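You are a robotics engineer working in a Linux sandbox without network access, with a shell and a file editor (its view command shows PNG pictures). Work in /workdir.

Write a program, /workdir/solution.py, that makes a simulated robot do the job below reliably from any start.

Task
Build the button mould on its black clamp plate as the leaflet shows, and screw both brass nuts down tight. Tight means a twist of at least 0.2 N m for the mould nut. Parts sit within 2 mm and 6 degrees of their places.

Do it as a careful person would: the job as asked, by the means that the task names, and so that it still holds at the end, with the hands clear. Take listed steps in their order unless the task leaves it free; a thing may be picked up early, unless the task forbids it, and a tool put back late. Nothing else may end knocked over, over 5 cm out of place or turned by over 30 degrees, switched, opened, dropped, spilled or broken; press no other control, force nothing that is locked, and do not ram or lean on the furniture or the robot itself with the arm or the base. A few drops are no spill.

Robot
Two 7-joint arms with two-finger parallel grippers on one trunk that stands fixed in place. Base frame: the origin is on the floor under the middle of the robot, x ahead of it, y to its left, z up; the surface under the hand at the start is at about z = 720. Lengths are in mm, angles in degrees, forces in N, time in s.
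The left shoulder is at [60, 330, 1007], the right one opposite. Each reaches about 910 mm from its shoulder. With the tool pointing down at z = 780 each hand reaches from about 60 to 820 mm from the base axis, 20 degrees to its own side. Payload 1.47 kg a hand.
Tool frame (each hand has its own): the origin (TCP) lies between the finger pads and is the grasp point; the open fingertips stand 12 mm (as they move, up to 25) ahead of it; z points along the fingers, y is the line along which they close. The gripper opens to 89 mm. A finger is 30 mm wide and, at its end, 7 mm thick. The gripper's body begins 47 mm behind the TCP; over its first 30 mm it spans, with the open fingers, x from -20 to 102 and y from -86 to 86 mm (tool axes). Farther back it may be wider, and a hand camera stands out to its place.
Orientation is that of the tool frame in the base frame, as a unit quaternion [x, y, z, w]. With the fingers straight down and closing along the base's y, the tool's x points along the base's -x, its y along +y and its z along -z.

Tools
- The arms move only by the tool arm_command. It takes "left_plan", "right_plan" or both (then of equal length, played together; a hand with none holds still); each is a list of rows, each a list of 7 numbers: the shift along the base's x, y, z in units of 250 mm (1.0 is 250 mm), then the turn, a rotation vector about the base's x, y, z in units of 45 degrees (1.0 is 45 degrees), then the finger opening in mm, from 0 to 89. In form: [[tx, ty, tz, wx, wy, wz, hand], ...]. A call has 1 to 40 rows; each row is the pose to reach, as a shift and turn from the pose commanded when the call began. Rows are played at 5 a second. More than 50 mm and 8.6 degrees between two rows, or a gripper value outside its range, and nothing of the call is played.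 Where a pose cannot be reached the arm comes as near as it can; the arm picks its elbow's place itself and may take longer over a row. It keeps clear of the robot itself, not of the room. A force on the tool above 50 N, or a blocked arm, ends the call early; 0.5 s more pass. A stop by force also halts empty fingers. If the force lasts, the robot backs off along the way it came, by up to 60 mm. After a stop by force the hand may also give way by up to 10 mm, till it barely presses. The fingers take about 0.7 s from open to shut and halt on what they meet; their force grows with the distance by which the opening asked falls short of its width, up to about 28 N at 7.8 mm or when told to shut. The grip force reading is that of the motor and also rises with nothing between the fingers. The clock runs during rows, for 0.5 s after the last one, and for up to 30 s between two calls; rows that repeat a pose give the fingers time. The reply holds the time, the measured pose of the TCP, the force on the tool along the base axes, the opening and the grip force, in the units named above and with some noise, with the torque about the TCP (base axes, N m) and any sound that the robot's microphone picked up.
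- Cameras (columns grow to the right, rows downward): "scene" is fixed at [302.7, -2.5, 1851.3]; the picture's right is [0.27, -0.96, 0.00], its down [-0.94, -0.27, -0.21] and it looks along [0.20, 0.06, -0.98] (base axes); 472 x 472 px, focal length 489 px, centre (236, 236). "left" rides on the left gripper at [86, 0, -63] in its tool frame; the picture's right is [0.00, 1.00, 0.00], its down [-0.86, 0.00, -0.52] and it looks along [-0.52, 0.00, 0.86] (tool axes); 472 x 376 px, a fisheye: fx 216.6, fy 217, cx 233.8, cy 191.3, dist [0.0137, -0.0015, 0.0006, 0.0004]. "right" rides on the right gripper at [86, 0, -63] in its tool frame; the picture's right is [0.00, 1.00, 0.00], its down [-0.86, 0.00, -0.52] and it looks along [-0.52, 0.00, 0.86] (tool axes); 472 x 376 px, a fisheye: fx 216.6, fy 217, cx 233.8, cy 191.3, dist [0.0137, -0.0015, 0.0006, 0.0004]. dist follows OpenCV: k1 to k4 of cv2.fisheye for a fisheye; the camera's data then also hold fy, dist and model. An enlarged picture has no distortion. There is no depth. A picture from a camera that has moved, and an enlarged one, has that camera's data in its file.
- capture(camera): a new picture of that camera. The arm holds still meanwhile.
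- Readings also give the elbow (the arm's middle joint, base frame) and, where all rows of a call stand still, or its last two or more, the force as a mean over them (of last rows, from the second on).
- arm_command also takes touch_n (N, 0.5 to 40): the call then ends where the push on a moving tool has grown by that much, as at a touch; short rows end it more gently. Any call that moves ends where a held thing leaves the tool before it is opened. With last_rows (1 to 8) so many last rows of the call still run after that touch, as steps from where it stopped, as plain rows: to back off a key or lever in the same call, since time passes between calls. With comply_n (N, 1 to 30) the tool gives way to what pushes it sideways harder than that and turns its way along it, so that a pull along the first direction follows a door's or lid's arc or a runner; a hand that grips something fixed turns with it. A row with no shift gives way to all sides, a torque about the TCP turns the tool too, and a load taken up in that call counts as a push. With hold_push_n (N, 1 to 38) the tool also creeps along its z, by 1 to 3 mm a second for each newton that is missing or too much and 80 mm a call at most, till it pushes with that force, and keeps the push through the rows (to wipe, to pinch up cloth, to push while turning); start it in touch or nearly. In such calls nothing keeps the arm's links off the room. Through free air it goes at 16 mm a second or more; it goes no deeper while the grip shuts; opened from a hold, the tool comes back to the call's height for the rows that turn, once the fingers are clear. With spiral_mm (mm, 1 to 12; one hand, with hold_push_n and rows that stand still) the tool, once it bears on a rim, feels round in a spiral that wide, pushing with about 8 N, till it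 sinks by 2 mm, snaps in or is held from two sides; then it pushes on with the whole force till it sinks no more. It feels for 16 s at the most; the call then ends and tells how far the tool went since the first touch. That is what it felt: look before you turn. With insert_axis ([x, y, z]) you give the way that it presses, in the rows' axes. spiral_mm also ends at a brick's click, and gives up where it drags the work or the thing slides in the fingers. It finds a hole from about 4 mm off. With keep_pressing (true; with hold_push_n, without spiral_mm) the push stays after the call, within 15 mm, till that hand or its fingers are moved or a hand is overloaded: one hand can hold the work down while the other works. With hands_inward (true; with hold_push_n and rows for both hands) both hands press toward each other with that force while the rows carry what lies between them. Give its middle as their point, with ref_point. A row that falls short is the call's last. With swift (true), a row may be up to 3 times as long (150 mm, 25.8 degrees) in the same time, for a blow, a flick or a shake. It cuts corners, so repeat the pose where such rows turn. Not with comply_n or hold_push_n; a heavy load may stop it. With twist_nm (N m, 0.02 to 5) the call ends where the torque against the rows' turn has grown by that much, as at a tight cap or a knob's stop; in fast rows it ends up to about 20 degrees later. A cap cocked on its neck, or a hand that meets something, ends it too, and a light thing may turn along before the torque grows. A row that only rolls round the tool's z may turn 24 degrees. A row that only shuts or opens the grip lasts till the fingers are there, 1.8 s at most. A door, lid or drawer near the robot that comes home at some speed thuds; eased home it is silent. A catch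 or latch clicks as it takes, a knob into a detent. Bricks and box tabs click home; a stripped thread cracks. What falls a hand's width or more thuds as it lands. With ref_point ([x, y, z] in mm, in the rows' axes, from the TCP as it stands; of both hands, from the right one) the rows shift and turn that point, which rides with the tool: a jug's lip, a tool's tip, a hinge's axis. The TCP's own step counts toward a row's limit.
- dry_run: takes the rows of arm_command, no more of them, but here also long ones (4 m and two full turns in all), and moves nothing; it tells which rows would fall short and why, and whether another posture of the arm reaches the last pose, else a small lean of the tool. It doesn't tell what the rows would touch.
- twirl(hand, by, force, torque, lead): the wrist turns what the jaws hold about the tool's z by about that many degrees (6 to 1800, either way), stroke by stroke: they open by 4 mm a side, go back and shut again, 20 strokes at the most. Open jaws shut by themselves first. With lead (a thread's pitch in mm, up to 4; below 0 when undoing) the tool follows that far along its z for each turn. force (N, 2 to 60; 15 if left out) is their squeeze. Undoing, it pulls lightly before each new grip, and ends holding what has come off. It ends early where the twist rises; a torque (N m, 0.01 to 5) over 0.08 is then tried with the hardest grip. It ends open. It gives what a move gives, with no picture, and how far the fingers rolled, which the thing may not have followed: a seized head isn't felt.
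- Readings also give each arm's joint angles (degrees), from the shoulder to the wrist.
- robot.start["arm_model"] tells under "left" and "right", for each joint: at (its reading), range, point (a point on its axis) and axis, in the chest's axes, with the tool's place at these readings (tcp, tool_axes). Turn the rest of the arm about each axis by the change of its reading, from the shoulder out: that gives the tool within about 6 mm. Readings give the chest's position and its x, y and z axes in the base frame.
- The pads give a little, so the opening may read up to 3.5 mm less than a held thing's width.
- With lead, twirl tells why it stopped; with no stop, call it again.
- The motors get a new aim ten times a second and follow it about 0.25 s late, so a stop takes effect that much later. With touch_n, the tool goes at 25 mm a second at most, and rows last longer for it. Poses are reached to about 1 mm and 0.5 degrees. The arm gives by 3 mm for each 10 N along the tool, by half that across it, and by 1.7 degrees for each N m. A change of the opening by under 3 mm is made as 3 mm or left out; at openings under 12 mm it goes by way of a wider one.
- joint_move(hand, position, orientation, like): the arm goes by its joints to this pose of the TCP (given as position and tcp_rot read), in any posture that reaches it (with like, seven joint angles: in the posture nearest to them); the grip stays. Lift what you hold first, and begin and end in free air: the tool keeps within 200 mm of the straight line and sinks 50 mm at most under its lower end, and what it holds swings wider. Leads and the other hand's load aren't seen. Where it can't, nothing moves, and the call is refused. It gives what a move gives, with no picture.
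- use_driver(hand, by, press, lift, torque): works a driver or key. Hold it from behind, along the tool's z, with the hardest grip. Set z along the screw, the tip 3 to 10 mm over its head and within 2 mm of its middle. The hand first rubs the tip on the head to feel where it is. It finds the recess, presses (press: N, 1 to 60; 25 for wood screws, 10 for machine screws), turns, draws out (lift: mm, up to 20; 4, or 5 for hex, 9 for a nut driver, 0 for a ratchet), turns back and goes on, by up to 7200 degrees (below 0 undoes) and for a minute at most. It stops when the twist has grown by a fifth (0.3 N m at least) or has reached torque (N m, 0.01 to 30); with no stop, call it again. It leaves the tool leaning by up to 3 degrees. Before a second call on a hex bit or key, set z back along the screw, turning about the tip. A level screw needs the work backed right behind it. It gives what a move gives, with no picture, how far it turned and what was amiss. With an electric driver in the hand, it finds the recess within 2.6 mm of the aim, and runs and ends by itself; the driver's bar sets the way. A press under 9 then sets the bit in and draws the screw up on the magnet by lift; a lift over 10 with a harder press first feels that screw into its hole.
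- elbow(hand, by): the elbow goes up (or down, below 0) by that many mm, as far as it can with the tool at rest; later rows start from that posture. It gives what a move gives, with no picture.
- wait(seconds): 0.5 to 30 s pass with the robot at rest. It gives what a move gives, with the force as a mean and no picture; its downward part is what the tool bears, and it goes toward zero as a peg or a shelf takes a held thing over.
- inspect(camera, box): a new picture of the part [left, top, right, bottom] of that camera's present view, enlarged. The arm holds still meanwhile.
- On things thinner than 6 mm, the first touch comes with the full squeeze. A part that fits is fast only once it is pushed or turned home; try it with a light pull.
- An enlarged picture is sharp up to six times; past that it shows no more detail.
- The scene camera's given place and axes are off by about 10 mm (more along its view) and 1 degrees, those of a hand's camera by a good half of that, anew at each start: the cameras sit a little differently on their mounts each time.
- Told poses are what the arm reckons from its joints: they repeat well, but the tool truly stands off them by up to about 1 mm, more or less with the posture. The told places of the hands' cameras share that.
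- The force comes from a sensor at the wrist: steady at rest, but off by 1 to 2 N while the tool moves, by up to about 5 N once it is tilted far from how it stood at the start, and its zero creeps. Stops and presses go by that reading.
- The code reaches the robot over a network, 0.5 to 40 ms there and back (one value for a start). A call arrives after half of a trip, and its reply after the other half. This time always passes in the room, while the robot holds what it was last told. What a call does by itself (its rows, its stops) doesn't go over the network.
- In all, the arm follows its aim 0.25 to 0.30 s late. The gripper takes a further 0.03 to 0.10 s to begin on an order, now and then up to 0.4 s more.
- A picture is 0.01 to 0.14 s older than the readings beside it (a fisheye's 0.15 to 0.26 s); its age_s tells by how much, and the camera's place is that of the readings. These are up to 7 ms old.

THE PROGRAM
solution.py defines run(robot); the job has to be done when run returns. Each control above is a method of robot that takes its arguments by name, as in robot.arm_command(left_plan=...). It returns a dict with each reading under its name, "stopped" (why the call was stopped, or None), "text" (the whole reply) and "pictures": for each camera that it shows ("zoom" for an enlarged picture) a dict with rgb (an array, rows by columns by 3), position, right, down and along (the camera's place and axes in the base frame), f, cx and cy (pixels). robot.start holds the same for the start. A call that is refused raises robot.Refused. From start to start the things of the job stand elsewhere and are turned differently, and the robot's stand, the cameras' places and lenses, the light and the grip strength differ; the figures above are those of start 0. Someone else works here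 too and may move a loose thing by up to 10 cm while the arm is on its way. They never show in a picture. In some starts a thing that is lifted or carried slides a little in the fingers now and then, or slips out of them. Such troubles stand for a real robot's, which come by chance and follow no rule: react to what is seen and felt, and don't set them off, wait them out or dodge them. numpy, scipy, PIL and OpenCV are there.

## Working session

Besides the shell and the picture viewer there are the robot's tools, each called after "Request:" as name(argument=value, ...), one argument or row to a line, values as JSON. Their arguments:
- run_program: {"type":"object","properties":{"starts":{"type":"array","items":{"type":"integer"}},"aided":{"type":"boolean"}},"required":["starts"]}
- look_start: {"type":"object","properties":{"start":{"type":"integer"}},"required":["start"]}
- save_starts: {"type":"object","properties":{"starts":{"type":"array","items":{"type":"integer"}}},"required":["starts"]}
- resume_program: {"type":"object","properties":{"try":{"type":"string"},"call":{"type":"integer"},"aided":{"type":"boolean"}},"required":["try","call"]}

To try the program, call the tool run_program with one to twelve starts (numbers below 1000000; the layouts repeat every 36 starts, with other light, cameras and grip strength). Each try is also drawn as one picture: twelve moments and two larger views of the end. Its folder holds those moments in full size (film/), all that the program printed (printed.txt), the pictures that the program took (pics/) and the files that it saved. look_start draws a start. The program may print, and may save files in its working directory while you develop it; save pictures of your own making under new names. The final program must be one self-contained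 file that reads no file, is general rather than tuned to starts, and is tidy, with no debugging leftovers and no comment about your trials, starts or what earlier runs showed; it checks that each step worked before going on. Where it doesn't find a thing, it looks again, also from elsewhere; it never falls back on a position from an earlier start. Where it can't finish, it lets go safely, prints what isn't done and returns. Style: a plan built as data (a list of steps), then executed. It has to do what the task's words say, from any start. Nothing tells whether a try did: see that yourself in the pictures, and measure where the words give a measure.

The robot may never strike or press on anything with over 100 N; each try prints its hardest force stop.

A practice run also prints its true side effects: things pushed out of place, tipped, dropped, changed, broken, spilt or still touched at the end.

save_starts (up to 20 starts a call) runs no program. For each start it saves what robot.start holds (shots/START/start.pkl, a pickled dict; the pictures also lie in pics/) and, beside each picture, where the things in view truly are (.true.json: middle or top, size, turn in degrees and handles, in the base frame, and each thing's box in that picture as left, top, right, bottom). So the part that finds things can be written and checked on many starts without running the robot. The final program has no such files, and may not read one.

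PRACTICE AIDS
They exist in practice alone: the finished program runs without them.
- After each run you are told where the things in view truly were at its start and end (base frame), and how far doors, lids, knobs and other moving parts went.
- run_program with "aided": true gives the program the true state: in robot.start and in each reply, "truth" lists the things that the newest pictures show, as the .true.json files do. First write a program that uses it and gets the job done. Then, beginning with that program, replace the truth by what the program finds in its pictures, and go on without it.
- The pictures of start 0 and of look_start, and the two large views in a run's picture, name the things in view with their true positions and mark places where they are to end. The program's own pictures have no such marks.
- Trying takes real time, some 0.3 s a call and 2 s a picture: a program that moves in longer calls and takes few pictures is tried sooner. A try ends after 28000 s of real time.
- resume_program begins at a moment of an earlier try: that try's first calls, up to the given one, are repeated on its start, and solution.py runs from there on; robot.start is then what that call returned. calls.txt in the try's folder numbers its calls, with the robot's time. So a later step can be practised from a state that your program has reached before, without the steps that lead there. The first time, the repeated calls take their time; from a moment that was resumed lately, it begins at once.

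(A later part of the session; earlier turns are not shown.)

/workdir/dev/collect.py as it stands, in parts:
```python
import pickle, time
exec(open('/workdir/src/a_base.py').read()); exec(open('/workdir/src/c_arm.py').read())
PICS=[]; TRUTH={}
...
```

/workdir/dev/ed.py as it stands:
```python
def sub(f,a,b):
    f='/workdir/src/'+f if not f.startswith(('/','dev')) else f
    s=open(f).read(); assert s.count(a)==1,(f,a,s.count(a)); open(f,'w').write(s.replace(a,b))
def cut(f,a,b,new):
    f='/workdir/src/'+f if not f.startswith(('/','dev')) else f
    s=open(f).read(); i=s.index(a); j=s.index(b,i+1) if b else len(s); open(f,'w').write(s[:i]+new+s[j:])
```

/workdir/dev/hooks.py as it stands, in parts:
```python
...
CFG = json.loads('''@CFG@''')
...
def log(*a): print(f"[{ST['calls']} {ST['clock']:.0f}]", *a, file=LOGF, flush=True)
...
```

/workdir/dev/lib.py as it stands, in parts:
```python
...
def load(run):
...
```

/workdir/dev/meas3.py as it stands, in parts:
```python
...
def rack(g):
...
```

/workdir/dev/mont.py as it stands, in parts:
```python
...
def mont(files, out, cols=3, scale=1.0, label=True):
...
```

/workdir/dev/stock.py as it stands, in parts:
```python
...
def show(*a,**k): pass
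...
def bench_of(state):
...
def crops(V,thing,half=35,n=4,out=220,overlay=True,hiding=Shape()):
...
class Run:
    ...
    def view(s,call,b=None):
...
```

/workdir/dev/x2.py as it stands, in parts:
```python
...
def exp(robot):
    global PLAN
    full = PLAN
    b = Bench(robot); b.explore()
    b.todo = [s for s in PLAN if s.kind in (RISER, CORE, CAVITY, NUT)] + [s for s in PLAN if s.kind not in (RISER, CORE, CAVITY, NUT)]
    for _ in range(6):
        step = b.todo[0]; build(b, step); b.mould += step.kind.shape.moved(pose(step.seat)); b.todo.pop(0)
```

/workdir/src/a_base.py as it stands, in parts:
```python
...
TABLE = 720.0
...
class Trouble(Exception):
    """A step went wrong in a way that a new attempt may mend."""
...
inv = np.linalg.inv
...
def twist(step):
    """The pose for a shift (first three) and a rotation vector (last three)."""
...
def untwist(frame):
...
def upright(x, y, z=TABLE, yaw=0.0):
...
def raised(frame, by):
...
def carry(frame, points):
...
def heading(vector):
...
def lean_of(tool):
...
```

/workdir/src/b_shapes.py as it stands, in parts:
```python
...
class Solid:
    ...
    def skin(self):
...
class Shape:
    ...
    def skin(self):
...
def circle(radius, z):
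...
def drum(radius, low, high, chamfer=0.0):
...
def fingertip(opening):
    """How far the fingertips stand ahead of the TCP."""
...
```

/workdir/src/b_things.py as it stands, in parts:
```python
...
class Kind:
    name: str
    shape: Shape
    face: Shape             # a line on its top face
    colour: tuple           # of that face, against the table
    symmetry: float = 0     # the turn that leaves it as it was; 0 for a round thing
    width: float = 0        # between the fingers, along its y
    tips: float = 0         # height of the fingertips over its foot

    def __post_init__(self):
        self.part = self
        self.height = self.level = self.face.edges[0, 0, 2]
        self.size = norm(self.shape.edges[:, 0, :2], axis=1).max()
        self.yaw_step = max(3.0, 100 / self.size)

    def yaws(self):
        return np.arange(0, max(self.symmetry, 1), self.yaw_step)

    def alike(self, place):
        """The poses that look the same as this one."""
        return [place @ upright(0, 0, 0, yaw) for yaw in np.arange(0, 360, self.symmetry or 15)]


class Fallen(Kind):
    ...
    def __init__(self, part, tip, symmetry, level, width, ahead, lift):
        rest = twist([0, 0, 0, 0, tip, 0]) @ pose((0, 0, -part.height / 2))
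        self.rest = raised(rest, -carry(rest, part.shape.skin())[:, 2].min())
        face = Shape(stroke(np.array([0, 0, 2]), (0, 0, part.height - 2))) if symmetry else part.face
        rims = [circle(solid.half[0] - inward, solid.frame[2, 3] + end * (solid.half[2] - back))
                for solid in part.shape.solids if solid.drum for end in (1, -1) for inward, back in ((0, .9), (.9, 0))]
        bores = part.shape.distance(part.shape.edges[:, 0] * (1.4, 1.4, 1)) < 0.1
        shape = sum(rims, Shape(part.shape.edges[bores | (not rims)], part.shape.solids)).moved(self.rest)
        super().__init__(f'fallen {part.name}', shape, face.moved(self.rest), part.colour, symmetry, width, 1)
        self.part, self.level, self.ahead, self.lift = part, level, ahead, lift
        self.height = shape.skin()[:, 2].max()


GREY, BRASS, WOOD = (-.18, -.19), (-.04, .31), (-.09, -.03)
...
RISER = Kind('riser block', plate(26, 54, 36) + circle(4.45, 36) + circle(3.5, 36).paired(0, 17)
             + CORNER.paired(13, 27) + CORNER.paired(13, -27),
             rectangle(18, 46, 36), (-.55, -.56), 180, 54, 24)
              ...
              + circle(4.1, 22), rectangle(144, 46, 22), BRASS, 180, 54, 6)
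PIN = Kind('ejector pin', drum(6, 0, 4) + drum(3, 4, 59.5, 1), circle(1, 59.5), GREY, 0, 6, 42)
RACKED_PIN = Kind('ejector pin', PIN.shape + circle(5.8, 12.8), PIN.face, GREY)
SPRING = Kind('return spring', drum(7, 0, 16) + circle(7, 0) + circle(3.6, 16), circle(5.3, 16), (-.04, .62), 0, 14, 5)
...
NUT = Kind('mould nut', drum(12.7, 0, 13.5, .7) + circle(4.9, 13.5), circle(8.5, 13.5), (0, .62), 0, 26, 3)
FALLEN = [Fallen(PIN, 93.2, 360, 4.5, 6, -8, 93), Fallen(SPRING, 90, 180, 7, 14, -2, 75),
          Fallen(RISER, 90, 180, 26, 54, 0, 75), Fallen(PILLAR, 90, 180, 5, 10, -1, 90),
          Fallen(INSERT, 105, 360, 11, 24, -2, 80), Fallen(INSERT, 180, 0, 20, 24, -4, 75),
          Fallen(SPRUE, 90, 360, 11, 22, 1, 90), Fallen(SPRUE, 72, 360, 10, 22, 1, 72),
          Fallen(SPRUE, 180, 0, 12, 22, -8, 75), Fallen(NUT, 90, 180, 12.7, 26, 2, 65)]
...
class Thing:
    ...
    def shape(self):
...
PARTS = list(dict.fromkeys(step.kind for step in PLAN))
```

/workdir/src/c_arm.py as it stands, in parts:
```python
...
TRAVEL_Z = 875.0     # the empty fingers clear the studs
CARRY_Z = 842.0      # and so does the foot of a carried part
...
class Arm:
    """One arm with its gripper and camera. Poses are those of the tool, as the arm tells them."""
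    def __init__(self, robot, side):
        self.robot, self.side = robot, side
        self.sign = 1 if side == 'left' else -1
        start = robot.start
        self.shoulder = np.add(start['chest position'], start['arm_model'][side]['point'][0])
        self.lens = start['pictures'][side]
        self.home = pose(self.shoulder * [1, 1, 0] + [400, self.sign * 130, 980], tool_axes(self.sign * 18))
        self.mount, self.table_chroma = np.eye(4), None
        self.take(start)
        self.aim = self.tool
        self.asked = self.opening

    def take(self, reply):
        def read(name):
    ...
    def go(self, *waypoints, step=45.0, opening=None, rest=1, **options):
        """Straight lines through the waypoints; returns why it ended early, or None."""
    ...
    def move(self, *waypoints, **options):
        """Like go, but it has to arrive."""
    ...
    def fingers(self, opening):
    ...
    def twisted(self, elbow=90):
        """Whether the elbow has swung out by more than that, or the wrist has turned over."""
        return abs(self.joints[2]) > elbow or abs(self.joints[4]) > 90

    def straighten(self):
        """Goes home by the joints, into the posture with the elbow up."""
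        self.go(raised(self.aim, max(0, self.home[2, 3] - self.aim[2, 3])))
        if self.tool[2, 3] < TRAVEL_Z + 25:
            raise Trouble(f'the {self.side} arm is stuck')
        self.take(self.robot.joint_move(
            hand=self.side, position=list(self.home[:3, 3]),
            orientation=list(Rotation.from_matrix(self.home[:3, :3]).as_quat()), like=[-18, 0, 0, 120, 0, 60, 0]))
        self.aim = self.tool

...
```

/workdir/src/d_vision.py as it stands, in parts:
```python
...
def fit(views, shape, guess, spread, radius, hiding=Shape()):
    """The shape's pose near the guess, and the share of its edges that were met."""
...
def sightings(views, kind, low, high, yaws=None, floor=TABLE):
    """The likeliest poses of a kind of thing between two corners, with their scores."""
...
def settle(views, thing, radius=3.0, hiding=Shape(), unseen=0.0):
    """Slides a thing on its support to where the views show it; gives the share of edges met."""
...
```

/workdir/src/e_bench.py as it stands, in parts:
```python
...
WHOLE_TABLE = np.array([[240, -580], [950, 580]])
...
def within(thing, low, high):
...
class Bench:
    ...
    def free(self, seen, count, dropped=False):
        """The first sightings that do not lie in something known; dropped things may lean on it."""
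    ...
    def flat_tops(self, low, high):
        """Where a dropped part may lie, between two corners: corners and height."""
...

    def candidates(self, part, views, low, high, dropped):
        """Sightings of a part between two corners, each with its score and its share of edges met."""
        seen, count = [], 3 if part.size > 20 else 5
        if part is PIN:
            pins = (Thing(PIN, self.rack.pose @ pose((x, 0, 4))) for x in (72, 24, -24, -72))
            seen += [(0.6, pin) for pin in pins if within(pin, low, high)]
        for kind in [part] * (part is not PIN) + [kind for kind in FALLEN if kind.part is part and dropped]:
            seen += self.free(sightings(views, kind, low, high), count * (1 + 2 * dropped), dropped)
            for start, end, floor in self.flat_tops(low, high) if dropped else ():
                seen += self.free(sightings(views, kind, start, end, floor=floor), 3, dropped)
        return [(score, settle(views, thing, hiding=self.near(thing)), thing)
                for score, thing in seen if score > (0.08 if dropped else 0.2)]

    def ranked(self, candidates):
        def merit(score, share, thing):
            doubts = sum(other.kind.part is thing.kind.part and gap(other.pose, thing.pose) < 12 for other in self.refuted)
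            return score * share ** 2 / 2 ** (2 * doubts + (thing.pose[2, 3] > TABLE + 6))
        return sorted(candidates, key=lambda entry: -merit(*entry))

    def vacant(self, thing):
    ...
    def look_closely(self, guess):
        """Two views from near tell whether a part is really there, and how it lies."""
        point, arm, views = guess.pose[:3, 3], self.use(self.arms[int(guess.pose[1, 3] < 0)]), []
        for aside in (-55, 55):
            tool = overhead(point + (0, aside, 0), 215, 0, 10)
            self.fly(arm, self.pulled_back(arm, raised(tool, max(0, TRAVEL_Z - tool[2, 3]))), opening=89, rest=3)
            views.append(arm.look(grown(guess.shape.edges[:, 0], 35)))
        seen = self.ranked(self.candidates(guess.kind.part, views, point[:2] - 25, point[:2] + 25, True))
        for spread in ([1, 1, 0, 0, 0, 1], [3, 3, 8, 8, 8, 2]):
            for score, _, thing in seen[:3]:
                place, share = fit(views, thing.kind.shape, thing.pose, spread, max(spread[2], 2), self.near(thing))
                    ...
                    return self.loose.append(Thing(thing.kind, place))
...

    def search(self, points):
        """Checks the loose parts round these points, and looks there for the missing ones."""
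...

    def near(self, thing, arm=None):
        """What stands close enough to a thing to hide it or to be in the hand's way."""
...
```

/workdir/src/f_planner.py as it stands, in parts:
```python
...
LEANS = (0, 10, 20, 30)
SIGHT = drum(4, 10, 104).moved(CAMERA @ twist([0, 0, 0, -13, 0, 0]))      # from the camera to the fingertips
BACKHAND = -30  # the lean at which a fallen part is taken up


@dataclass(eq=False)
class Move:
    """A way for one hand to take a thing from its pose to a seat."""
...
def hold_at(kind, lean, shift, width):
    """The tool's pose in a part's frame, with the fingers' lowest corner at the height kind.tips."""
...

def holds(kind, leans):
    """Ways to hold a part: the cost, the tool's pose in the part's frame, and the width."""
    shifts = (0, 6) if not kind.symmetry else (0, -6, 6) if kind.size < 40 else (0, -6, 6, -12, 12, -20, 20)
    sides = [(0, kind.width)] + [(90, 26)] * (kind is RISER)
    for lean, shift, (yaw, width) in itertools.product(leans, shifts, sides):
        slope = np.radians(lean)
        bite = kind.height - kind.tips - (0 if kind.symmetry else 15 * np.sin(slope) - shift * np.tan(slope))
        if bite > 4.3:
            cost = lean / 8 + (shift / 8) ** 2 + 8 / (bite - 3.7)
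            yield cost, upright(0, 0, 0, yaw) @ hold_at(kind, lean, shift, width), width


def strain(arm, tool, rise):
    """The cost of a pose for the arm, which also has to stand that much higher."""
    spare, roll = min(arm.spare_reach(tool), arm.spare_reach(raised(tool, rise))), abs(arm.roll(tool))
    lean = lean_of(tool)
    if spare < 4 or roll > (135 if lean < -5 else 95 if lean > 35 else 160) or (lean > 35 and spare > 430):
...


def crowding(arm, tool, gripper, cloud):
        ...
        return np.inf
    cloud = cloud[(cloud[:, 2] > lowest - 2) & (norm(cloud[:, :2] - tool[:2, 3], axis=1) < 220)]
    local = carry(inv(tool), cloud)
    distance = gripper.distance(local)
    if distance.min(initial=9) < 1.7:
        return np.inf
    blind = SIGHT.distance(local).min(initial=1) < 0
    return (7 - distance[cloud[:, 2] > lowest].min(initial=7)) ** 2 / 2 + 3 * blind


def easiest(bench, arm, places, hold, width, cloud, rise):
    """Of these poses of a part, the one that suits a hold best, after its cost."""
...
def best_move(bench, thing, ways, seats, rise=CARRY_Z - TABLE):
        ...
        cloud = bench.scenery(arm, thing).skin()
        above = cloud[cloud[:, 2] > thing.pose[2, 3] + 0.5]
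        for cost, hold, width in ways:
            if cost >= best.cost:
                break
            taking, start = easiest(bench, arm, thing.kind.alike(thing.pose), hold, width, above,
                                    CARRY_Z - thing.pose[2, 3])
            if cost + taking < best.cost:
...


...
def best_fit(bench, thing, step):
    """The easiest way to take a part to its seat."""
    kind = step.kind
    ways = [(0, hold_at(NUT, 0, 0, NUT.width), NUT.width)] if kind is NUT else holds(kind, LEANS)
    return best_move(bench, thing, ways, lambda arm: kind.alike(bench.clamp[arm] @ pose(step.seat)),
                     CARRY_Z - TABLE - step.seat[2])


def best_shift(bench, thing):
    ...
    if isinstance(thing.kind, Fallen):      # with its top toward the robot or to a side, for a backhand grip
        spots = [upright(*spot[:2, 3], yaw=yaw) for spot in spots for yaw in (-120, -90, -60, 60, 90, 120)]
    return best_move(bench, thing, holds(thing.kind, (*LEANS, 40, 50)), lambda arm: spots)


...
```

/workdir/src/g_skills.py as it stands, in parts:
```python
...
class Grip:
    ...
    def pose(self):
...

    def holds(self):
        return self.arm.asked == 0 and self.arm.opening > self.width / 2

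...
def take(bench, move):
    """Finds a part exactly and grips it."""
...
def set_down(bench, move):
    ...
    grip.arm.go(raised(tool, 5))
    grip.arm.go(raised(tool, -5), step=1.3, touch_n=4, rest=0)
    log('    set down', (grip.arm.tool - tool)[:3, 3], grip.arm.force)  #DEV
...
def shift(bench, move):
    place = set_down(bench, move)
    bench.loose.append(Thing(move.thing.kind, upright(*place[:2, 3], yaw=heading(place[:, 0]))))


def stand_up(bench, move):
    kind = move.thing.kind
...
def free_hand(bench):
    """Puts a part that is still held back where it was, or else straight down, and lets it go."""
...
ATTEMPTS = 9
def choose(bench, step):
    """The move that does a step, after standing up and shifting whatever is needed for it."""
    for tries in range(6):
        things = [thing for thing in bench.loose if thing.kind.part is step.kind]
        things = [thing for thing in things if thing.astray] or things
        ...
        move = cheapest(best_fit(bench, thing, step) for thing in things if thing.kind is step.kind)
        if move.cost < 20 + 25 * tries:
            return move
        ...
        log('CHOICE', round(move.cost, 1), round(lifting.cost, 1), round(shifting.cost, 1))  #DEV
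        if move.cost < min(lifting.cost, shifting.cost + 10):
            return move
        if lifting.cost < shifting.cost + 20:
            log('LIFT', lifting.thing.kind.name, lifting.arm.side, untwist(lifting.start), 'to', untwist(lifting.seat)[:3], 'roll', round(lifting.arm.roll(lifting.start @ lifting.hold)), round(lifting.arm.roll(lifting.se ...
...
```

View /tmp/a.png

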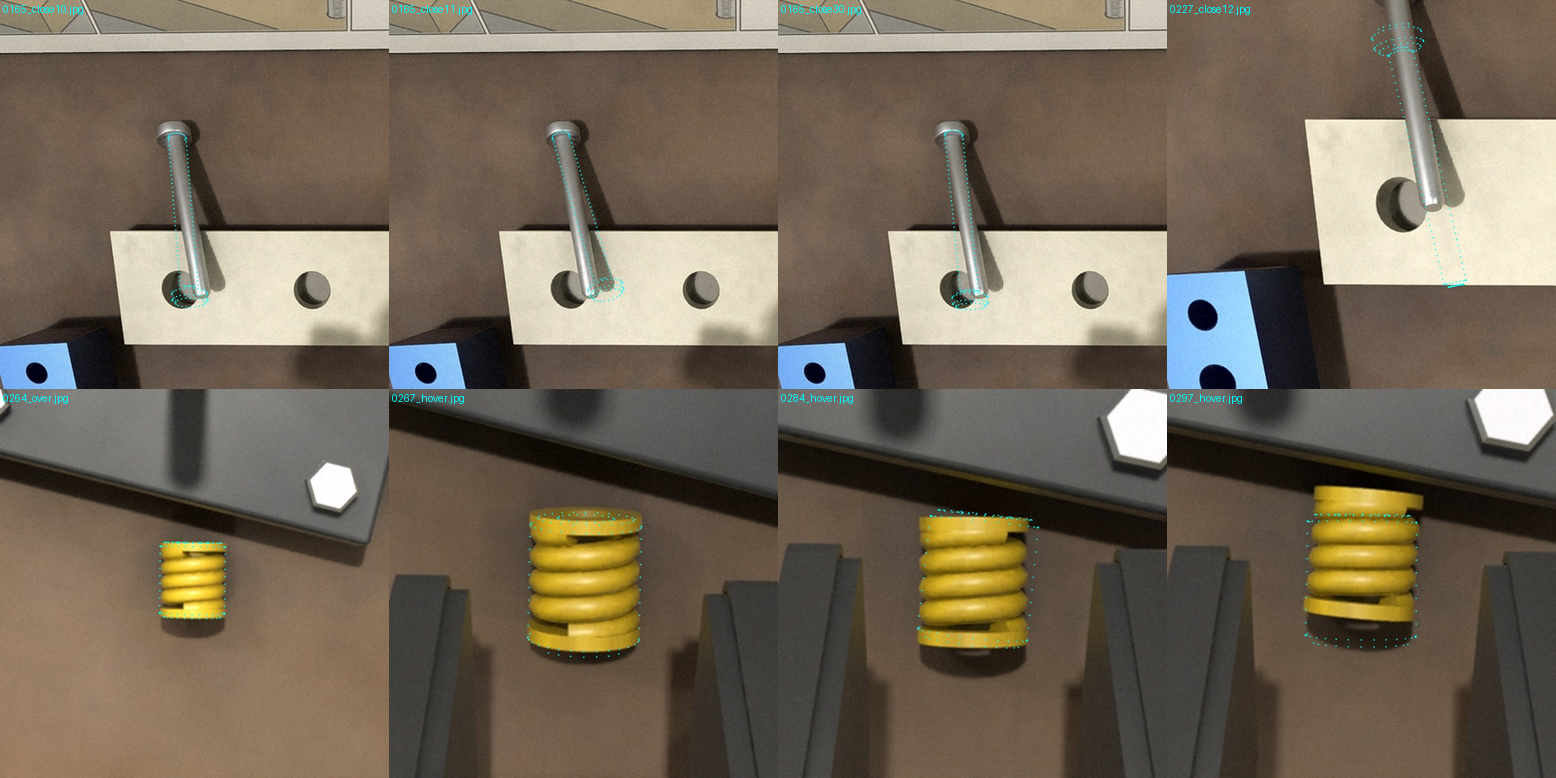

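```bash
cd /workdir && python - <<'E'
exec(open('dev/ed.py').read())
# kinds: height from the solids, level from the face
sub('b_things.py', "    face: Shape             # a line on its top face\n", "    face: Shape             # a line on a face that looks up\n")
sub('b_things.py', "        self.height = self.level = self.face.edges[0, 0, 2]\n", "        self.height, self.level = self.shape.skin()[:, 2].max(), self.face.edges[0, 0, 2]\n")
sub('b_things.py', "        self.height = shape.skin()[:, 2].max()\n", "")
sub('b_things.py', "drum(3, 4, 59.5, 1), circle(1, 59.5), GREY", "drum(3, 4, 59.5, 1), circle(4.5, 4), GREY")
# arm
sub('c_arm.py', "        self.mount, self.table_chroma = np.eye(4), None\n", "        self.mount, self.table_chroma, self.balked = np.eye(4), None, False\n")
sub('c_arm.py', """            self.aim = self.tool
        raise Trouble(f'the {self.side} hand did not""", """            self.aim = self.tool
        self.balked = not stopped
        raise Trouble(f'the {self.side} hand did not""")
sub('c_arm.py', '''"""Whether the elbow has swung out by more than that, or the wrist has turned over."""
        return abs(self.joints[2]) > elbow or abs(self.joints[4]) > 90''', '''"""Whether the arm has balked, its elbow has swung out by more than that, or its wrist has turned over."""
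        return self.balked or abs(self.joints[2]) > elbow or abs(self.joints[4]) > 90''')
sub('c_arm.py', """        self.go(raised(self.aim, max(0, self.home[2, 3] - self.aim[2, 3])))
        if self.tool[2, 3] < TRAVEL_Z + 25:""", """        self.go(raised(self.aim, max(0, self.home[2, 3] - self.aim[2, 3])))
        if self.tool[2, 3] < TRAVEL_Z - 5:""")
sub('c_arm.py', """like=[-18, 0, 0, 120, 0, 60, 0]))
        self.aim = self.tool""", """like=[-18, 0, 0, 120, 0, 60, 0]))
        self.aim, self.balked = self.tool, False""")
# bench
cut('e_bench.py', "    def candidates(", "    def ranked(", '''    def candidates(self, part, views, low, high, dropped):
        """Sightings of a part between two corners, each with its score and its share of edges met."""
        seen, count = [], (3 if part.size > 20 else 5) * (1 + 2 * dropped)
        low, high = np.maximum(low, WHOLE_TABLE[0]), np.minimum(high, WHOLE_TABLE[1])
        if part is PIN:
            pins = (Thing(PIN, self.rack.pose @ pose((x, 0, 4))) for x in (72, 24, -24, -72))
            seen += [(0.6, pin) for pin in pins if within(pin, low, high)]
        for kind in [kind for kind in (part, *FALLEN) if kind.part is part] if dropped else [part] * (part is not PIN):
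            for start, end, floor in [(low, high, TABLE)] + dropped * list(self.flat_tops(low, high)):
                found = sightings(views, kind, start, end, floor=floor)
                if kind.symmetry == 360:    # its ends are easily mistaken for each other
                    found = [(score, Thing(kind, thing.pose @ upright(0, 0, 0, yaw)))
                             for score, thing in found for yaw in (0, 180)]
                seen += self.free(found, count if floor == TABLE else 4, dropped)
        return [(score, settle(views, thing, hiding=self.near(thing)), thing)
                for score, thing in seen if score > (0.08 if dropped else 0.2)]

''')
# planner
cut('f_planner.py', "def holds(", "def strain(", '''def holds(kind, leans):
    """Ways to hold a part: the cost, the tool's pose in the part's frame, and the width."""
    fallen, long = kind is not kind.part, kind.shape.edges[:, 0, 0].max()
    shifts = [shift for shift in (0, 6, -6, 12, -12, 20, -20) if abs(shift) <= max(6, 0.45 * long * bool(kind.symmetry))]
    sides = [(0, kind.width)] + [(90, 26)] * (kind is RISER)
    for lean, shift, (yaw, width) in itertools.product(leans, shifts, sides):
        slope = np.radians(lean)
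        bite = (kind.level + 3 if fallen else kind.height) - kind.tips
        if fallen or not kind.symmetry:     # a round part is only touched along a line
            bite -= max(0, 15 * np.sin(slope) - shift * np.tan(slope))
        if bite > 4.3:
            cost = lean / 8 + (shift / 8) ** 2 + 8 / (bite - 3.7)
            yield cost, upright(0, 0, 0, yaw) @ hold_at(kind, lean, shift, width), width


''')
sub('f_planner.py', "    ways = [(0, hold_at(NUT, 0, 0, NUT.width), NUT.width)] if kind is NUT else holds(kind, LEANS)\n", """    ways = holds(kind, LEANS)
    if kind is NUT:     # the hand has to turn round the stud
        ways = [(8 * lean, hold_at(NUT, lean, 0, NUT.width), NUT.width) for lean in (0, 1.5, 3, 4.5)]
""")
sub('g_skills.py', """    for tries in range(6):
        things = [thing for""", """    for _ in range(6):
        things = [thing for""")
sub('g_skills.py', "if move.cost < 20 + 25 * tries:", "if move.cost < 20:")
sub('g_skills.py', """        if move.cost < min(lifting.cost, shifting.cost + 10):
            return move
""", """        afterwards = best_fit(bench, Thing(step.kind, shifting.seat), step) if shifting.arm else Move()
        if move.cost < min(lifting.cost, shifting.cost + afterwards.cost + 5):
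            return move
""")
E
cat >> dev/hooks.py <<'E'
# ---- injected drops (development only)
RNG = np.random.default_rng()
_lift, _play, _build = lift, Arm.play, build
def lift(grip):
    k = grip.kind.part.name
    if ST.get('armed') and any(n in k for n in CFG['drop']):
        ST['armed'] = False; ST['fuse'] = int(RNG.integers(2, CFG.get('rows', 17))); ST['width'] = grip.width
    _lift(grip)
def _play_drop(self, poses, opening=None, **options):
    if ST.get('fuse') is None or options: 
        ST['fuse'] = None
        return _play(self, poses, opening, **options)
    if ST['fuse'] >= len(poses):
        ST['fuse'] -= len(poses); return _play(self, poses, opening, **options)
    k, ST['fuse'] = ST['fuse'], None
    rows = []
    poses = (poses + [poses[-1]] * 2)[:k + 3]
    for i, target in enumerate(poses):
        turn = Rotation.from_matrix(target[:3, :3] @ self.aim[:3, :3].T).as_rotvec(degrees=True)
        rows.append([*((target[:3, 3] - self.aim[:3, 3]) / 250), *(turn / 45), 0 if i < k else min(89, ST['width'] + 8)])
    self.take(self.robot.arm_command(**{f'{self.side}_plan': rows})); self.aim = poses[-1]
    self.fingers(0); log('DROP at', poses[k][:3, 3], 'opening', self.opening)
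    return 'injected drop'
def build(bench, step):
    ST['armed'] = bool(CFG.get('drop'))
    try: _build(bench, step)
    except Trouble as e:
        if not CFG.get('drop') or step.kind.size > 28: raise
        log('SKIPPING', step.kind.name, e); free_hand(bench)
        bench.loose = [t for t in bench.loose if not (t.kind.part is step.kind and t.astray)]
if CFG.get('drop'): Arm.play = _play_drop; ATTEMPTS = CFG.get('attempts', 5)
E
cat > /tmp/t.py <<'E'
exec(open('/workdir/dev/stock.py').read())
import time
R=Run('025_start12'); b=bench_of(R.dir+'/state_02.pkl')
b.loose=[t for t in b.loose if t.kind is not PIN]
d=pickle.load(open(R.dir+'/stock_0162.pkl','rb')); calls,lo,hi=d['scans'][0]
V=[R.view(c,b) for c in calls]
t0=time.time()
for s,sh,t in b.ranked(b.candidates(PIN,V,lo,hi,True))[:5]: print(t.kind.name,round(s,2),round(sh,2),untwist(t.pose))
print(time.time()-t0)
V=[R.view(c,b) for c in (165,167)]
seen=b.ranked(b.candidates(PIN,V,np.array([737,2]),np.array([787,52]),True))
for s,sh,t in seen[:5]:
    print(t.kind.name,round(s,2),round(sh,2),untwist(t.pose),[(round(x[1],2),untwist(x[0])) for x in [fit(V,t.kind.shape,t.pose,[3,3,8,8,8,2],8,b.near(t))]])
E
cat dev/lib.py; python /tmp/t.py
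```

```text
import glob,pickle,sys,time
sys.path.insert(0,'/workdir/dev')
from mont import mont
for f in sorted(glob.glob('/workdir/src/*.py')): exec(compile(open(f).read(),f,'exec'))
np.set_printoptions(precision=2,suppress=True,linewidth=170)
class FakeArm:
    def __init__(s,side): s.side=side; s.mount=np.eye(4); s.opening=89.
def load(run):
    P,T=pickle.load(open(f'/workdir/runs/{run}/pics.pkl','rb'))
    arms={s:FakeArm(s) for s in SIDES}; V=[]
    for p in P:
        a=arms[p.get('side','left')]; a.opening=p.get('opening',89.); v=View(p,a); v.tag=p.get('tag'); V.append(v)
    return V,arms,T
def draw(v,items,scale=1.,hiding=Shape(),color=(0,255,255)):
    im=cv2.resize(v.rgb,None,fx=scale,fy=scale,interpolation=cv2.INTER_CUBIC)
    for sh,T in items:
        e=sh.visible(carry(inv(T),v.camera[:3,3])); X=carry(T,e[:,0]); X=X[v.clear(X,hiding)]
        for u in (v.pixels(carry(inv(v.camera),X))+.5)*scale-.5:
            cv2.circle(im,(int(round(u[0]*8)),int(round(u[1]*8))),5,color,-1,cv2.LINE_AA,3)
    return im
fallen ejector pin 0.35 0.66 [ 759.77   26.56  732.27  -32.31   -5.3  -165.79]
fallen ejector pin 0.35 0.57 [762.37  27.8  730.32   6.06  21.08   9.32]
fallen ejector pin 0.26 0.59 [ 755.15   25.93  733.32  -40.42   -2.44 -164.37]
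fallen ejector pin 0.26 0.47 [754.22  25.75 734.02   0.38   4.29  10.07]
ejector pin 0.3 0.31 [786.36  32.76 720.     0.     0.     0.  ]
10.801427125930786
fallen ejector pin 0.17 0.53 [758.61  28.98 731.47  -1.73  20.19   6.39] [(0.51, array([757.75,  28.44, 732.96,  -1.25,  17.6 ,   6.47]))]
fallen ejector pin 0.17 0.51 [ 759.62   28.51  731.82  -32.89   -6.95 -170.85] [(0.53, array([ 759.14,   28.  ,  729.59,  -29.29,   -7.53, -170.53]))]
fallen ejector pin 0.18 0.5 [ 759.83   25.24  731.91  -31.51   -3.26 -159.18] [(0.61, array([ 759.6 ,   26.38,  728.39,  -30.15,   -0.2 , -162.8 ]))]
ejector pin 0.22 0.26 [784.59  32.2  720.     0.     0.     0.  ] [(0.3, array([787.71,  31.25, 714.79,  -3.74,  -2.85,   0.  ]))]
fallen ejector pin 0.18 0.4 [759.04  25.35 731.51   7.93  22.03  18.08] [(0.5, array([757.22,  26.64, 729.34,  10.9 ,   9.8 ,  13.81]))]
```

```bash
cd /workdir && cat >> /tmp/t.py <<'E'
t=seen[1][2]; ims=[]
best=[]
for dyaw in (-6,0,6):
  for dx in (-3,0,3):
    P,sh=fit(V,t.kind.shape,t.pose@upright(dx,0,0,dyaw),[3,3,4,0,6,4],3,b.near(t)); best.append((sh,P)); print(dyaw,dx,round(sh,2),untwist(P))
P=max(best,key=lambda e:e[0])[1]
for p in (t.pose,P):
    ims+=crops(V,Thing(t.kind,p),40,2,380)
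mont(ims,'/tmp/a.png',4)
E
python /tmp/t.py | tail -9
```

```text
-6 -3 0.42 [ 761.38   28.79  729.61  -34.16   -7.97 -173.68]
-6 0 0.48 [ 758.75   28.47  732.94  -34.48   -8.33 -174.7 ]
-6 3 0.41 [ 757.14   28.5   734.12  -29.52   -8.51 -175.97]
0 -3 0.45 [ 761.     28.7   731.14  -34.87   -7.2  -170.93]
0 0 0.52 [ 759.01   28.44  731.46  -33.76   -6.85 -170.24]
0 3 0.47 [ 758.03   28.43  732.76  -32.13   -6.88 -170.87]
6 -3 0.63 [ 760.46   27.25  732.69  -28.56   -4.99 -166.67]
6 0 0.75 [ 758.9    27.06  732.48  -37.08   -5.49 -163.83]
6 3 0.59 [ 758.77   27.68  729.86  -29.85   -5.31 -167.08]
```

View /tmp/a.png

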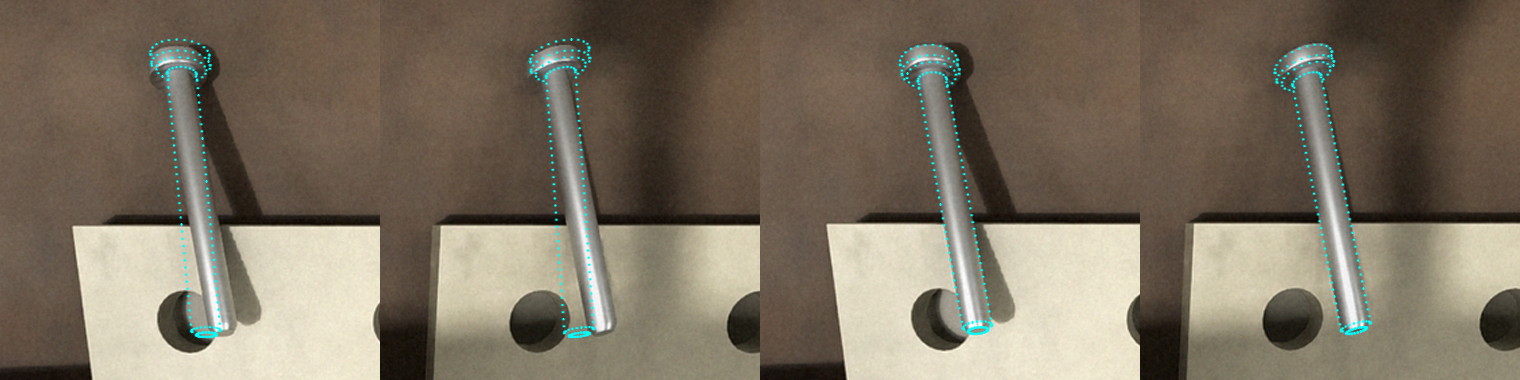

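```bash
cd /workdir && cat >> src/d_vision.py <<'E'


def polish(views, thing, spread, hiding):
    """Fits a thing to several views at once, anew from round its best pose while that meets more edges."""
    steps = np.diag(spread)[np.flatnonzero(spread)]
    thing.pose, best = fit(views, thing.kind.shape, thing.pose, spread, 2, hiding)
    for _ in range(3):
        place, share = max((fit(views, thing.kind.shape, thing.pose @ twist(step), spread, 2, hiding)
                            for step in (*steps, *-steps)), key=lambda result: result[1])
        if share < best + 0.03:
            break
        thing.pose, best = place, share
    return best
E
python - <<'E'
exec(open('/workdir/dev/ed.py').read())
cut('e_bench.py', "        seen = self.ranked(self.candidates(guess.kind.part, views, point[:2] - 25", "    def search(", '''        seen = self.ranked(self.candidates(guess.kind.part, views, point[:2] - 25, point[:2] + 25, True))[:4]
        for leaning, needed in ((0, 0.7), (1, 0.62)):
            for i, (score, _, thing) in enumerate(seen):
                rolling = leaning and thing.kind is thing.kind.part
                spread = [3, 3, 4 * leaning, 6 * rolling, 6 * leaning, 1.7 * thing.kind.yaw_step * bool(thing.kind.symmetry)]
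                seen[i] = score, polish(views, thing, spread, self.near(thing)), thing
                log('   close', thing.kind.name, round(score, 2), round(_, 2), round(seen[i][1], 2), untwist(thing.pose)); show(views[0], f'close{leaning}{i}', (thing.kind.shape, thing.pose))  #DEV
            for score, share, thing in self.ranked(seen):
                if share > needed and score > 0.1 and self.vacant(Thing(thing.kind, raised(thing.pose, 1))):
                    return self.loose.append(thing)
        self.refuted.append(guess)

''')
E
cat > dev/q4.py <<'E'
# replays look_closely offline: q4.py run state stock firstcall secondcall part
exec(open('/workdir/dev/stock.py').read())
def replay(name, c1, c2, part, point, state):
    R=Run(name); b=bench_of(f'{R.dir}/state_{state:02d}.pkl')
    b.loose=[t for t in b.loose if t.kind is not part]
    V=iter([R.view(c,b) for c in (c1,c2)])
    b.use=lambda a:a; b.fly=lambda *a,**k:None
    for a in b.arms: a.look=lambda *a:next(V)
    t0=time.time(); n=len(b.loose); b.look_closely(Thing(part,upright(*point)))
    print('->',[(t.kind.name,untwist(t.pose)) for t in b.loose[n:]],round(time.time()-t0,1)); return b
b=replay('025_start12',165,167,PIN,(762,27),2)
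t=b.loose[-1]
for f in (best_lift,best_shift):
    m=f(b,t); print(f.__name__,m.cost,m.arm and (m.arm.side,lean_of(m.start@m.hold),m.hold[:3,3]))
replay('025_start12',169,171,PIN,(627,45),2)
replay('025_start12',231,233,PIN,(674,309),2)
replay('025_start0',186,188,SPRING,(536,90),4)
replay('025_start0',277,279,SPRING,(630,-63),5)
E
python dev/q4.py
```

```text
   close fallen ejector pin 0.17 0.53 0.51 [758.42  28.67 731.56  -1.68  20.2    6.69]
   close fallen ejector pin 0.17 0.51 0.63 [ 759.24   27.27  732.1   -32.28   -5.23 -165.57]
   close fallen ejector pin 0.18 0.5 0.67 [ 758.8    26.95  732.13  -32.07   -4.67 -163.77]
   close ejector pin 0.22 0.26 0.33 [784.42  33.86 720.     0.     0.     0.  ]
   close fallen ejector pin 0.17 0.51 0.57 [758.57  28.51 732.59  -1.68  21.15   6.93]
   close fallen ejector pin 0.17 0.63 0.75 [ 758.91   27.06  732.48  -37.07   -5.47 -163.83]
   close fallen ejector pin 0.18 0.67 0.75 [ 758.91   27.06  732.48  -37.07   -5.55 -163.81]
   close ejector pin 0.22 0.33 0.42 [784.6   31.75 720.27 -10.38  -0.07   0.09]
-> [('fallen ejector pin', array([ 758.91,   27.06,  732.48,  -37.07,   -5.55, -163.81]))] 6.0
best_lift inf None
best_shift inf None
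   close ejector pin 0.64 0.3 0.26 [647.46  43.57 734.     0.     0.     0.  ]
   close ejector pin 0.42 0.29 0.31 [651.8  41.5 734.    0.    0.    0. ]
   close fallen ejector pin 0.2 0.36 0.34 [626.71  51.56 734.     0.     0.   179.85]
   close fallen ejector pin 0.17 0.38 0.31 [612.33  51.55 734.     0.     0.   179.89]
   close ejector pin 0.64 0.26 0.38 [647.67  42.17 734.98  -0.16   5.8    0.02]
   close ejector pin 0.42 0.31 0.6 [655.24  39.78 728.95  13.87  -8.54   0.95]
   close fallen ejector pin 0.2 0.34 0.33 [ 626.68   51.52  734.54   -4.79    0.01 -179.9 ]
   close fallen ejector pin 0.17 0.31 0.36 [ 612.53   47.21  730.93   -8.63    0.03 -179.14]
-> [] 7.0
   close fallen ejector pin 0.19 0.48 0.45 [673.34 309.74 736.38   1.65  -2.97  68.71]
   close fallen ejector pin 0.19 0.46 0.42 [ 673.37  310.31  737.74    1.38   -0.96 -110.62]
   close fallen ejector pin 0.2 0.34 0.33 [ 656.8   331.44  738.     -0.     -0.   -178.57]
   close fallen ejector pin 0.2 0.33 0.35 [653.13 329.25 737.93   0.     0.    -6.44]
   close fallen ejector pin 0.19 0.45 0.48 [673.17 310.18 730.87   4.47  -6.84  67.27]
   close fallen ejector pin 0.19 0.42 0.53 [ 672.86  311.57  730.35    3.93    0.78 -108.15]
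   close fallen ejector pin 0.2 0.33 0.35 [ 656.91  331.24  737.46    5.39    0.07 -178.24]
   close fallen ejector pin 0.2 0.35 0.37 [653.06 328.96 739.04   0.17   3.05  -5.18]
-> [] 4.9
   close fallen return spring 0.16 0.87 0.72 [537.04  90.95 720.     0.     0.   156.22]
   close return spring 0.1 0.69 0.68 [537.02  89.09 720.     0.     0.     0.  ]
-> [('fallen return spring', array([537.04,  90.95, 720.  ,   0.  ,   0.  , 156.22]))] 0.8
   close fallen return spring 0.21 0.79 0.83 [630.79 -62.65 720.     0.     0.   101.08]
   close return spring 0.13 0.73 0.7 [629.98 -58.99 720.     0.     0.     0.  ]
   close return spring 0.11 0.67 0.7 [631.5  -65.56 720.     0.     0.     0.  ]
-> [('fallen return spring', array([630.79, -62.65, 720.  ,   0.  ,   0.  , 101.08]))] 0.7
```

```bash
cd /workdir && python - <<'E'
exec(open('/workdir/dev/ed.py').read())
cut('f_planner.py', "def holds(", "def strain(", '''def bite(kind, hold, width):
    """How much of a part's length the pads take hold of; nothing if they meet it where it is wider."""
    def outside(points):
        local = carry(inv(hold), points)
        return np.maximum(np.abs(local[:, 0]) - 15, local[:, 2] - fingertip(width))
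    if kind is kind.part and kind.symmetry:
        return kind.height - kind.tips
    length = 0
    for solid in kind.shape.solids:
        if abs(solid.half[1] - width / 2) < 1:
            axis = np.outer(np.arange(-solid.half[2], solid.half[2], 0.25), (0, 0, 1))
            length += 0.25 * (outside(carry(solid.frame, axis)) < -(kind is not kind.part)).sum()
        elif solid.half[1] > width / 2 and outside(solid.skin()).min() < 1:
            return 0
    return length


def holds(kind, leans):
    """Ways to hold a part: the cost, the tool's pose in the part's frame, and the width."""
    long = kind.shape.edges[:, 0, 0].max() * bool(kind.symmetry)
    shifts = [shift for shift in (0, 6, -6, 12, -12, 20, -20) if abs(shift) <= max(6, 0.45 * long)]
    sides = [(0, kind.width)] + [(90, 26)] * (kind is RISER) + [(180, kind.width)] * (kind.symmetry == 360)
    depths = (0,) if kind is kind.part else (0, HOLLOW)
    for lean, shift, (yaw, width), depth in itertools.product(leans, shifts, sides, depths):
        hold = upright(0, 0, -depth, yaw) @ hold_at(kind, lean, shift, width)
        length = bite(kind, hold, width)
        if length > 4.3:
            yield lean / 8 + (shift / 8) ** 2 + 8 / (length - 3.7), hold, width


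''')
sub('f_planner.py', "BACKHAND = -30  # the lean at which a fallen part is taken up\n", "BACKHAND = -30  # the lean at which a fallen part is taken up\nHOLLOW = 4.0    # how much deeper the fingers may go where it leans on something\n")
sub('f_planner.py', "spots = [upright(*spot[:2, 3], yaw=yaw) for spot in spots for yaw in (-120, -90, -60, 60, 90, 120)]", "spots = [upright(*spot[:2, 3], TABLE + HOLLOW, yaw) for spot in spots for yaw in (-120, -90, -60, 60, 90, 120)]")
sub('g_skills.py', """    bench.loose.append(Thing(move.thing.kind, upright(*place[:2, 3], yaw=heading(place[:, 0]))))
""", """    bench.loose.append(Thing(move.thing.kind, upright(*place[:2, 3], yaw=heading(place[:, 0]))))
    if isinstance(move.thing.kind, Fallen):     # it may have rolled
        bench.search([place[:3, 3]])
""")
sub('g_skills.py', "    grip.arm.go(raised(tool, -5), step=1.3, touch_n=4, rest=0)", "    grip.arm.go(raised(tool, -7), step=1.3, touch_n=4, rest=0)")
E
cat > /tmp/t.py <<'E'
exec(open('/workdir/dev/stock.py').read())
for k in PARTS+FALLEN:
    h=sorted(holds(k,(*LEANS,40,50)),key=lambda w:w[0])
    print(k.name,len(h),'leans',sorted({round(lean_of(x[1])) for x in h}),'best',round(h[0][0],1), 'lift bite', bite(k,hold_at(k,BACKHAND,k.ahead,k.width),k.width) if k in FALLEN else '')
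E
python /tmp/t.py; python dev/q4.py | grep best_
```

```text
ejector plate 42 leans [0, 10, 20, 30, 40, 50] best 2.1 lift bite 
ejector pin 16 leans [0, 10, 20, 30, 40, 50] best 0.6 lift bite 
retainer plate 42 leans [0, 10, 20, 30, 40, 50] best 2.1 lift bite 
return spring 11 leans [0, 10, 20, 30, 40, 50] best 1.1 lift bite 
riser block 36 leans [0, 10, 20, 30, 40, 50] best 1.0 lift bite 
core plate 42 leans [0, 10, 20, 30, 40, 50] best 0.9 lift bite 
core insert 10 leans [0, 10, 20, 30, 40, 50] best 1.4 lift bite 
guide pillar 13 leans [0, 10, 20, 30, 40, 50] best 0.8 lift bite 
cavity plate 42 leans [0, 10, 20, 30, 40, 50] best 0.7 lift bite 
sprue bush 10 leans [0, 10, 20, 30, 40, 50] best 1.4 lift bite 
locating ring 6 leans [0, 10, 20] best 2.3 lift bite 
mould nut 11 leans [0, 10, 20, 30, 40, 50] best 1.2 lift bite 
fallen ejector pin 77 leans [0, 10, 20, 30, 40, 50] best 0.3 lift bite 4.5
fallen return spring 26 leans [0, 10, 20, 30, 40, 50] best 0.7 lift bite 5.0
fallen riser block 36 leans [0, 10, 20, 30, 40, 50] best 0.3 lift bite 23.75
fallen guide pillar 34 leans [0, 10, 20, 30, 40, 50] best 0.3 lift bite 6.0
fallen core insert 57 leans [0, 10, 20, 30, 40, 50] best 1.9 lift bite 7.0
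fallen core insert 33 leans [0, 10, 20, 30, 40, 50] best 1.9 lift bite 8.0
fallen sprue bush 49 leans [0, 10, 20, 30, 40, 50] best 1.5 lift bite 12.0
fallen sprue bush 50 leans [0, 10, 20, 30, 40, 50] best 1.3 lift bite 12.0
fallen sprue bush 24 leans [0, 10, 20, 30, 40, 50] best 1.0 lift bite 7.0
fallen mould nut 33 leans [0, 10, 20, 30, 40, 50] best 0.8 lift bite 9.75
best_lift inf None
best_shift 9.771200625338649 ('right', np.float64(24.37871055831699), array([30.87, -0.  , 24.32]))
```

```bash
cd /workdir && python - <<'E'
exec(open('/workdir/dev/ed.py').read())
sub('f_planner.py', """    local = carry(inv(tool), cloud)
    distance = gripper.distance(local)
    if distance.min(initial=9) < 1.7:
        return np.inf
    blind = SIGHT.distance(local).min(initial=1) < 0
    return (7 - distance[cloud[:, 2] > lowest].min(initial=7)) ** 2 / 2 + 3 * blind
""", """    local = carry(inv(tool), cloud)
    room = gripper.distance(local[cloud[:, 2] > lowest]).min(initial=7)
    if room < 1.7:
        return np.inf
    return (7 - room) ** 2 / 2 + 3 * (SIGHT.distance(local).min(initial=1) < 0)
""")
sub('f_planner.py', "        above = cloud[cloud[:, 2] > thing.pose[2, 3] + 0.5]\n", "")
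sub('f_planner.py', """            taking, start = easiest(bench, arm, thing.kind.alike(thing.pose), hold, width, above,
                                    CARRY_Z - thing.pose[2, 3])""", """            taking, start = easiest(bench, arm, thing.kind.alike(thing.pose), hold, width, cloud,
                                    CARRY_Z - thing.pose[2, 3])""")
sub('f_planner.py', "cloud = cloud[(cloud[:, 2] > lowest - 2) & (norm", "cloud = cloud[(cloud[:, 2] > lowest) & (norm")
sub('f_planner.py', "gripper.distance(local[cloud[:, 2] > lowest])", "gripper.distance(local)")
E
python dev/q4.py | grep best_; python dev/build.py dev '{"drop":["pin","spring","insert","pillar","sprue","nut","riser","ring"]}'
```

```text
best_lift inf None
best_shift 7.990268493599915 ('right', np.float64(24.37871055831699), array([24.87, -0.  , 24.32]))
1715 lines
```

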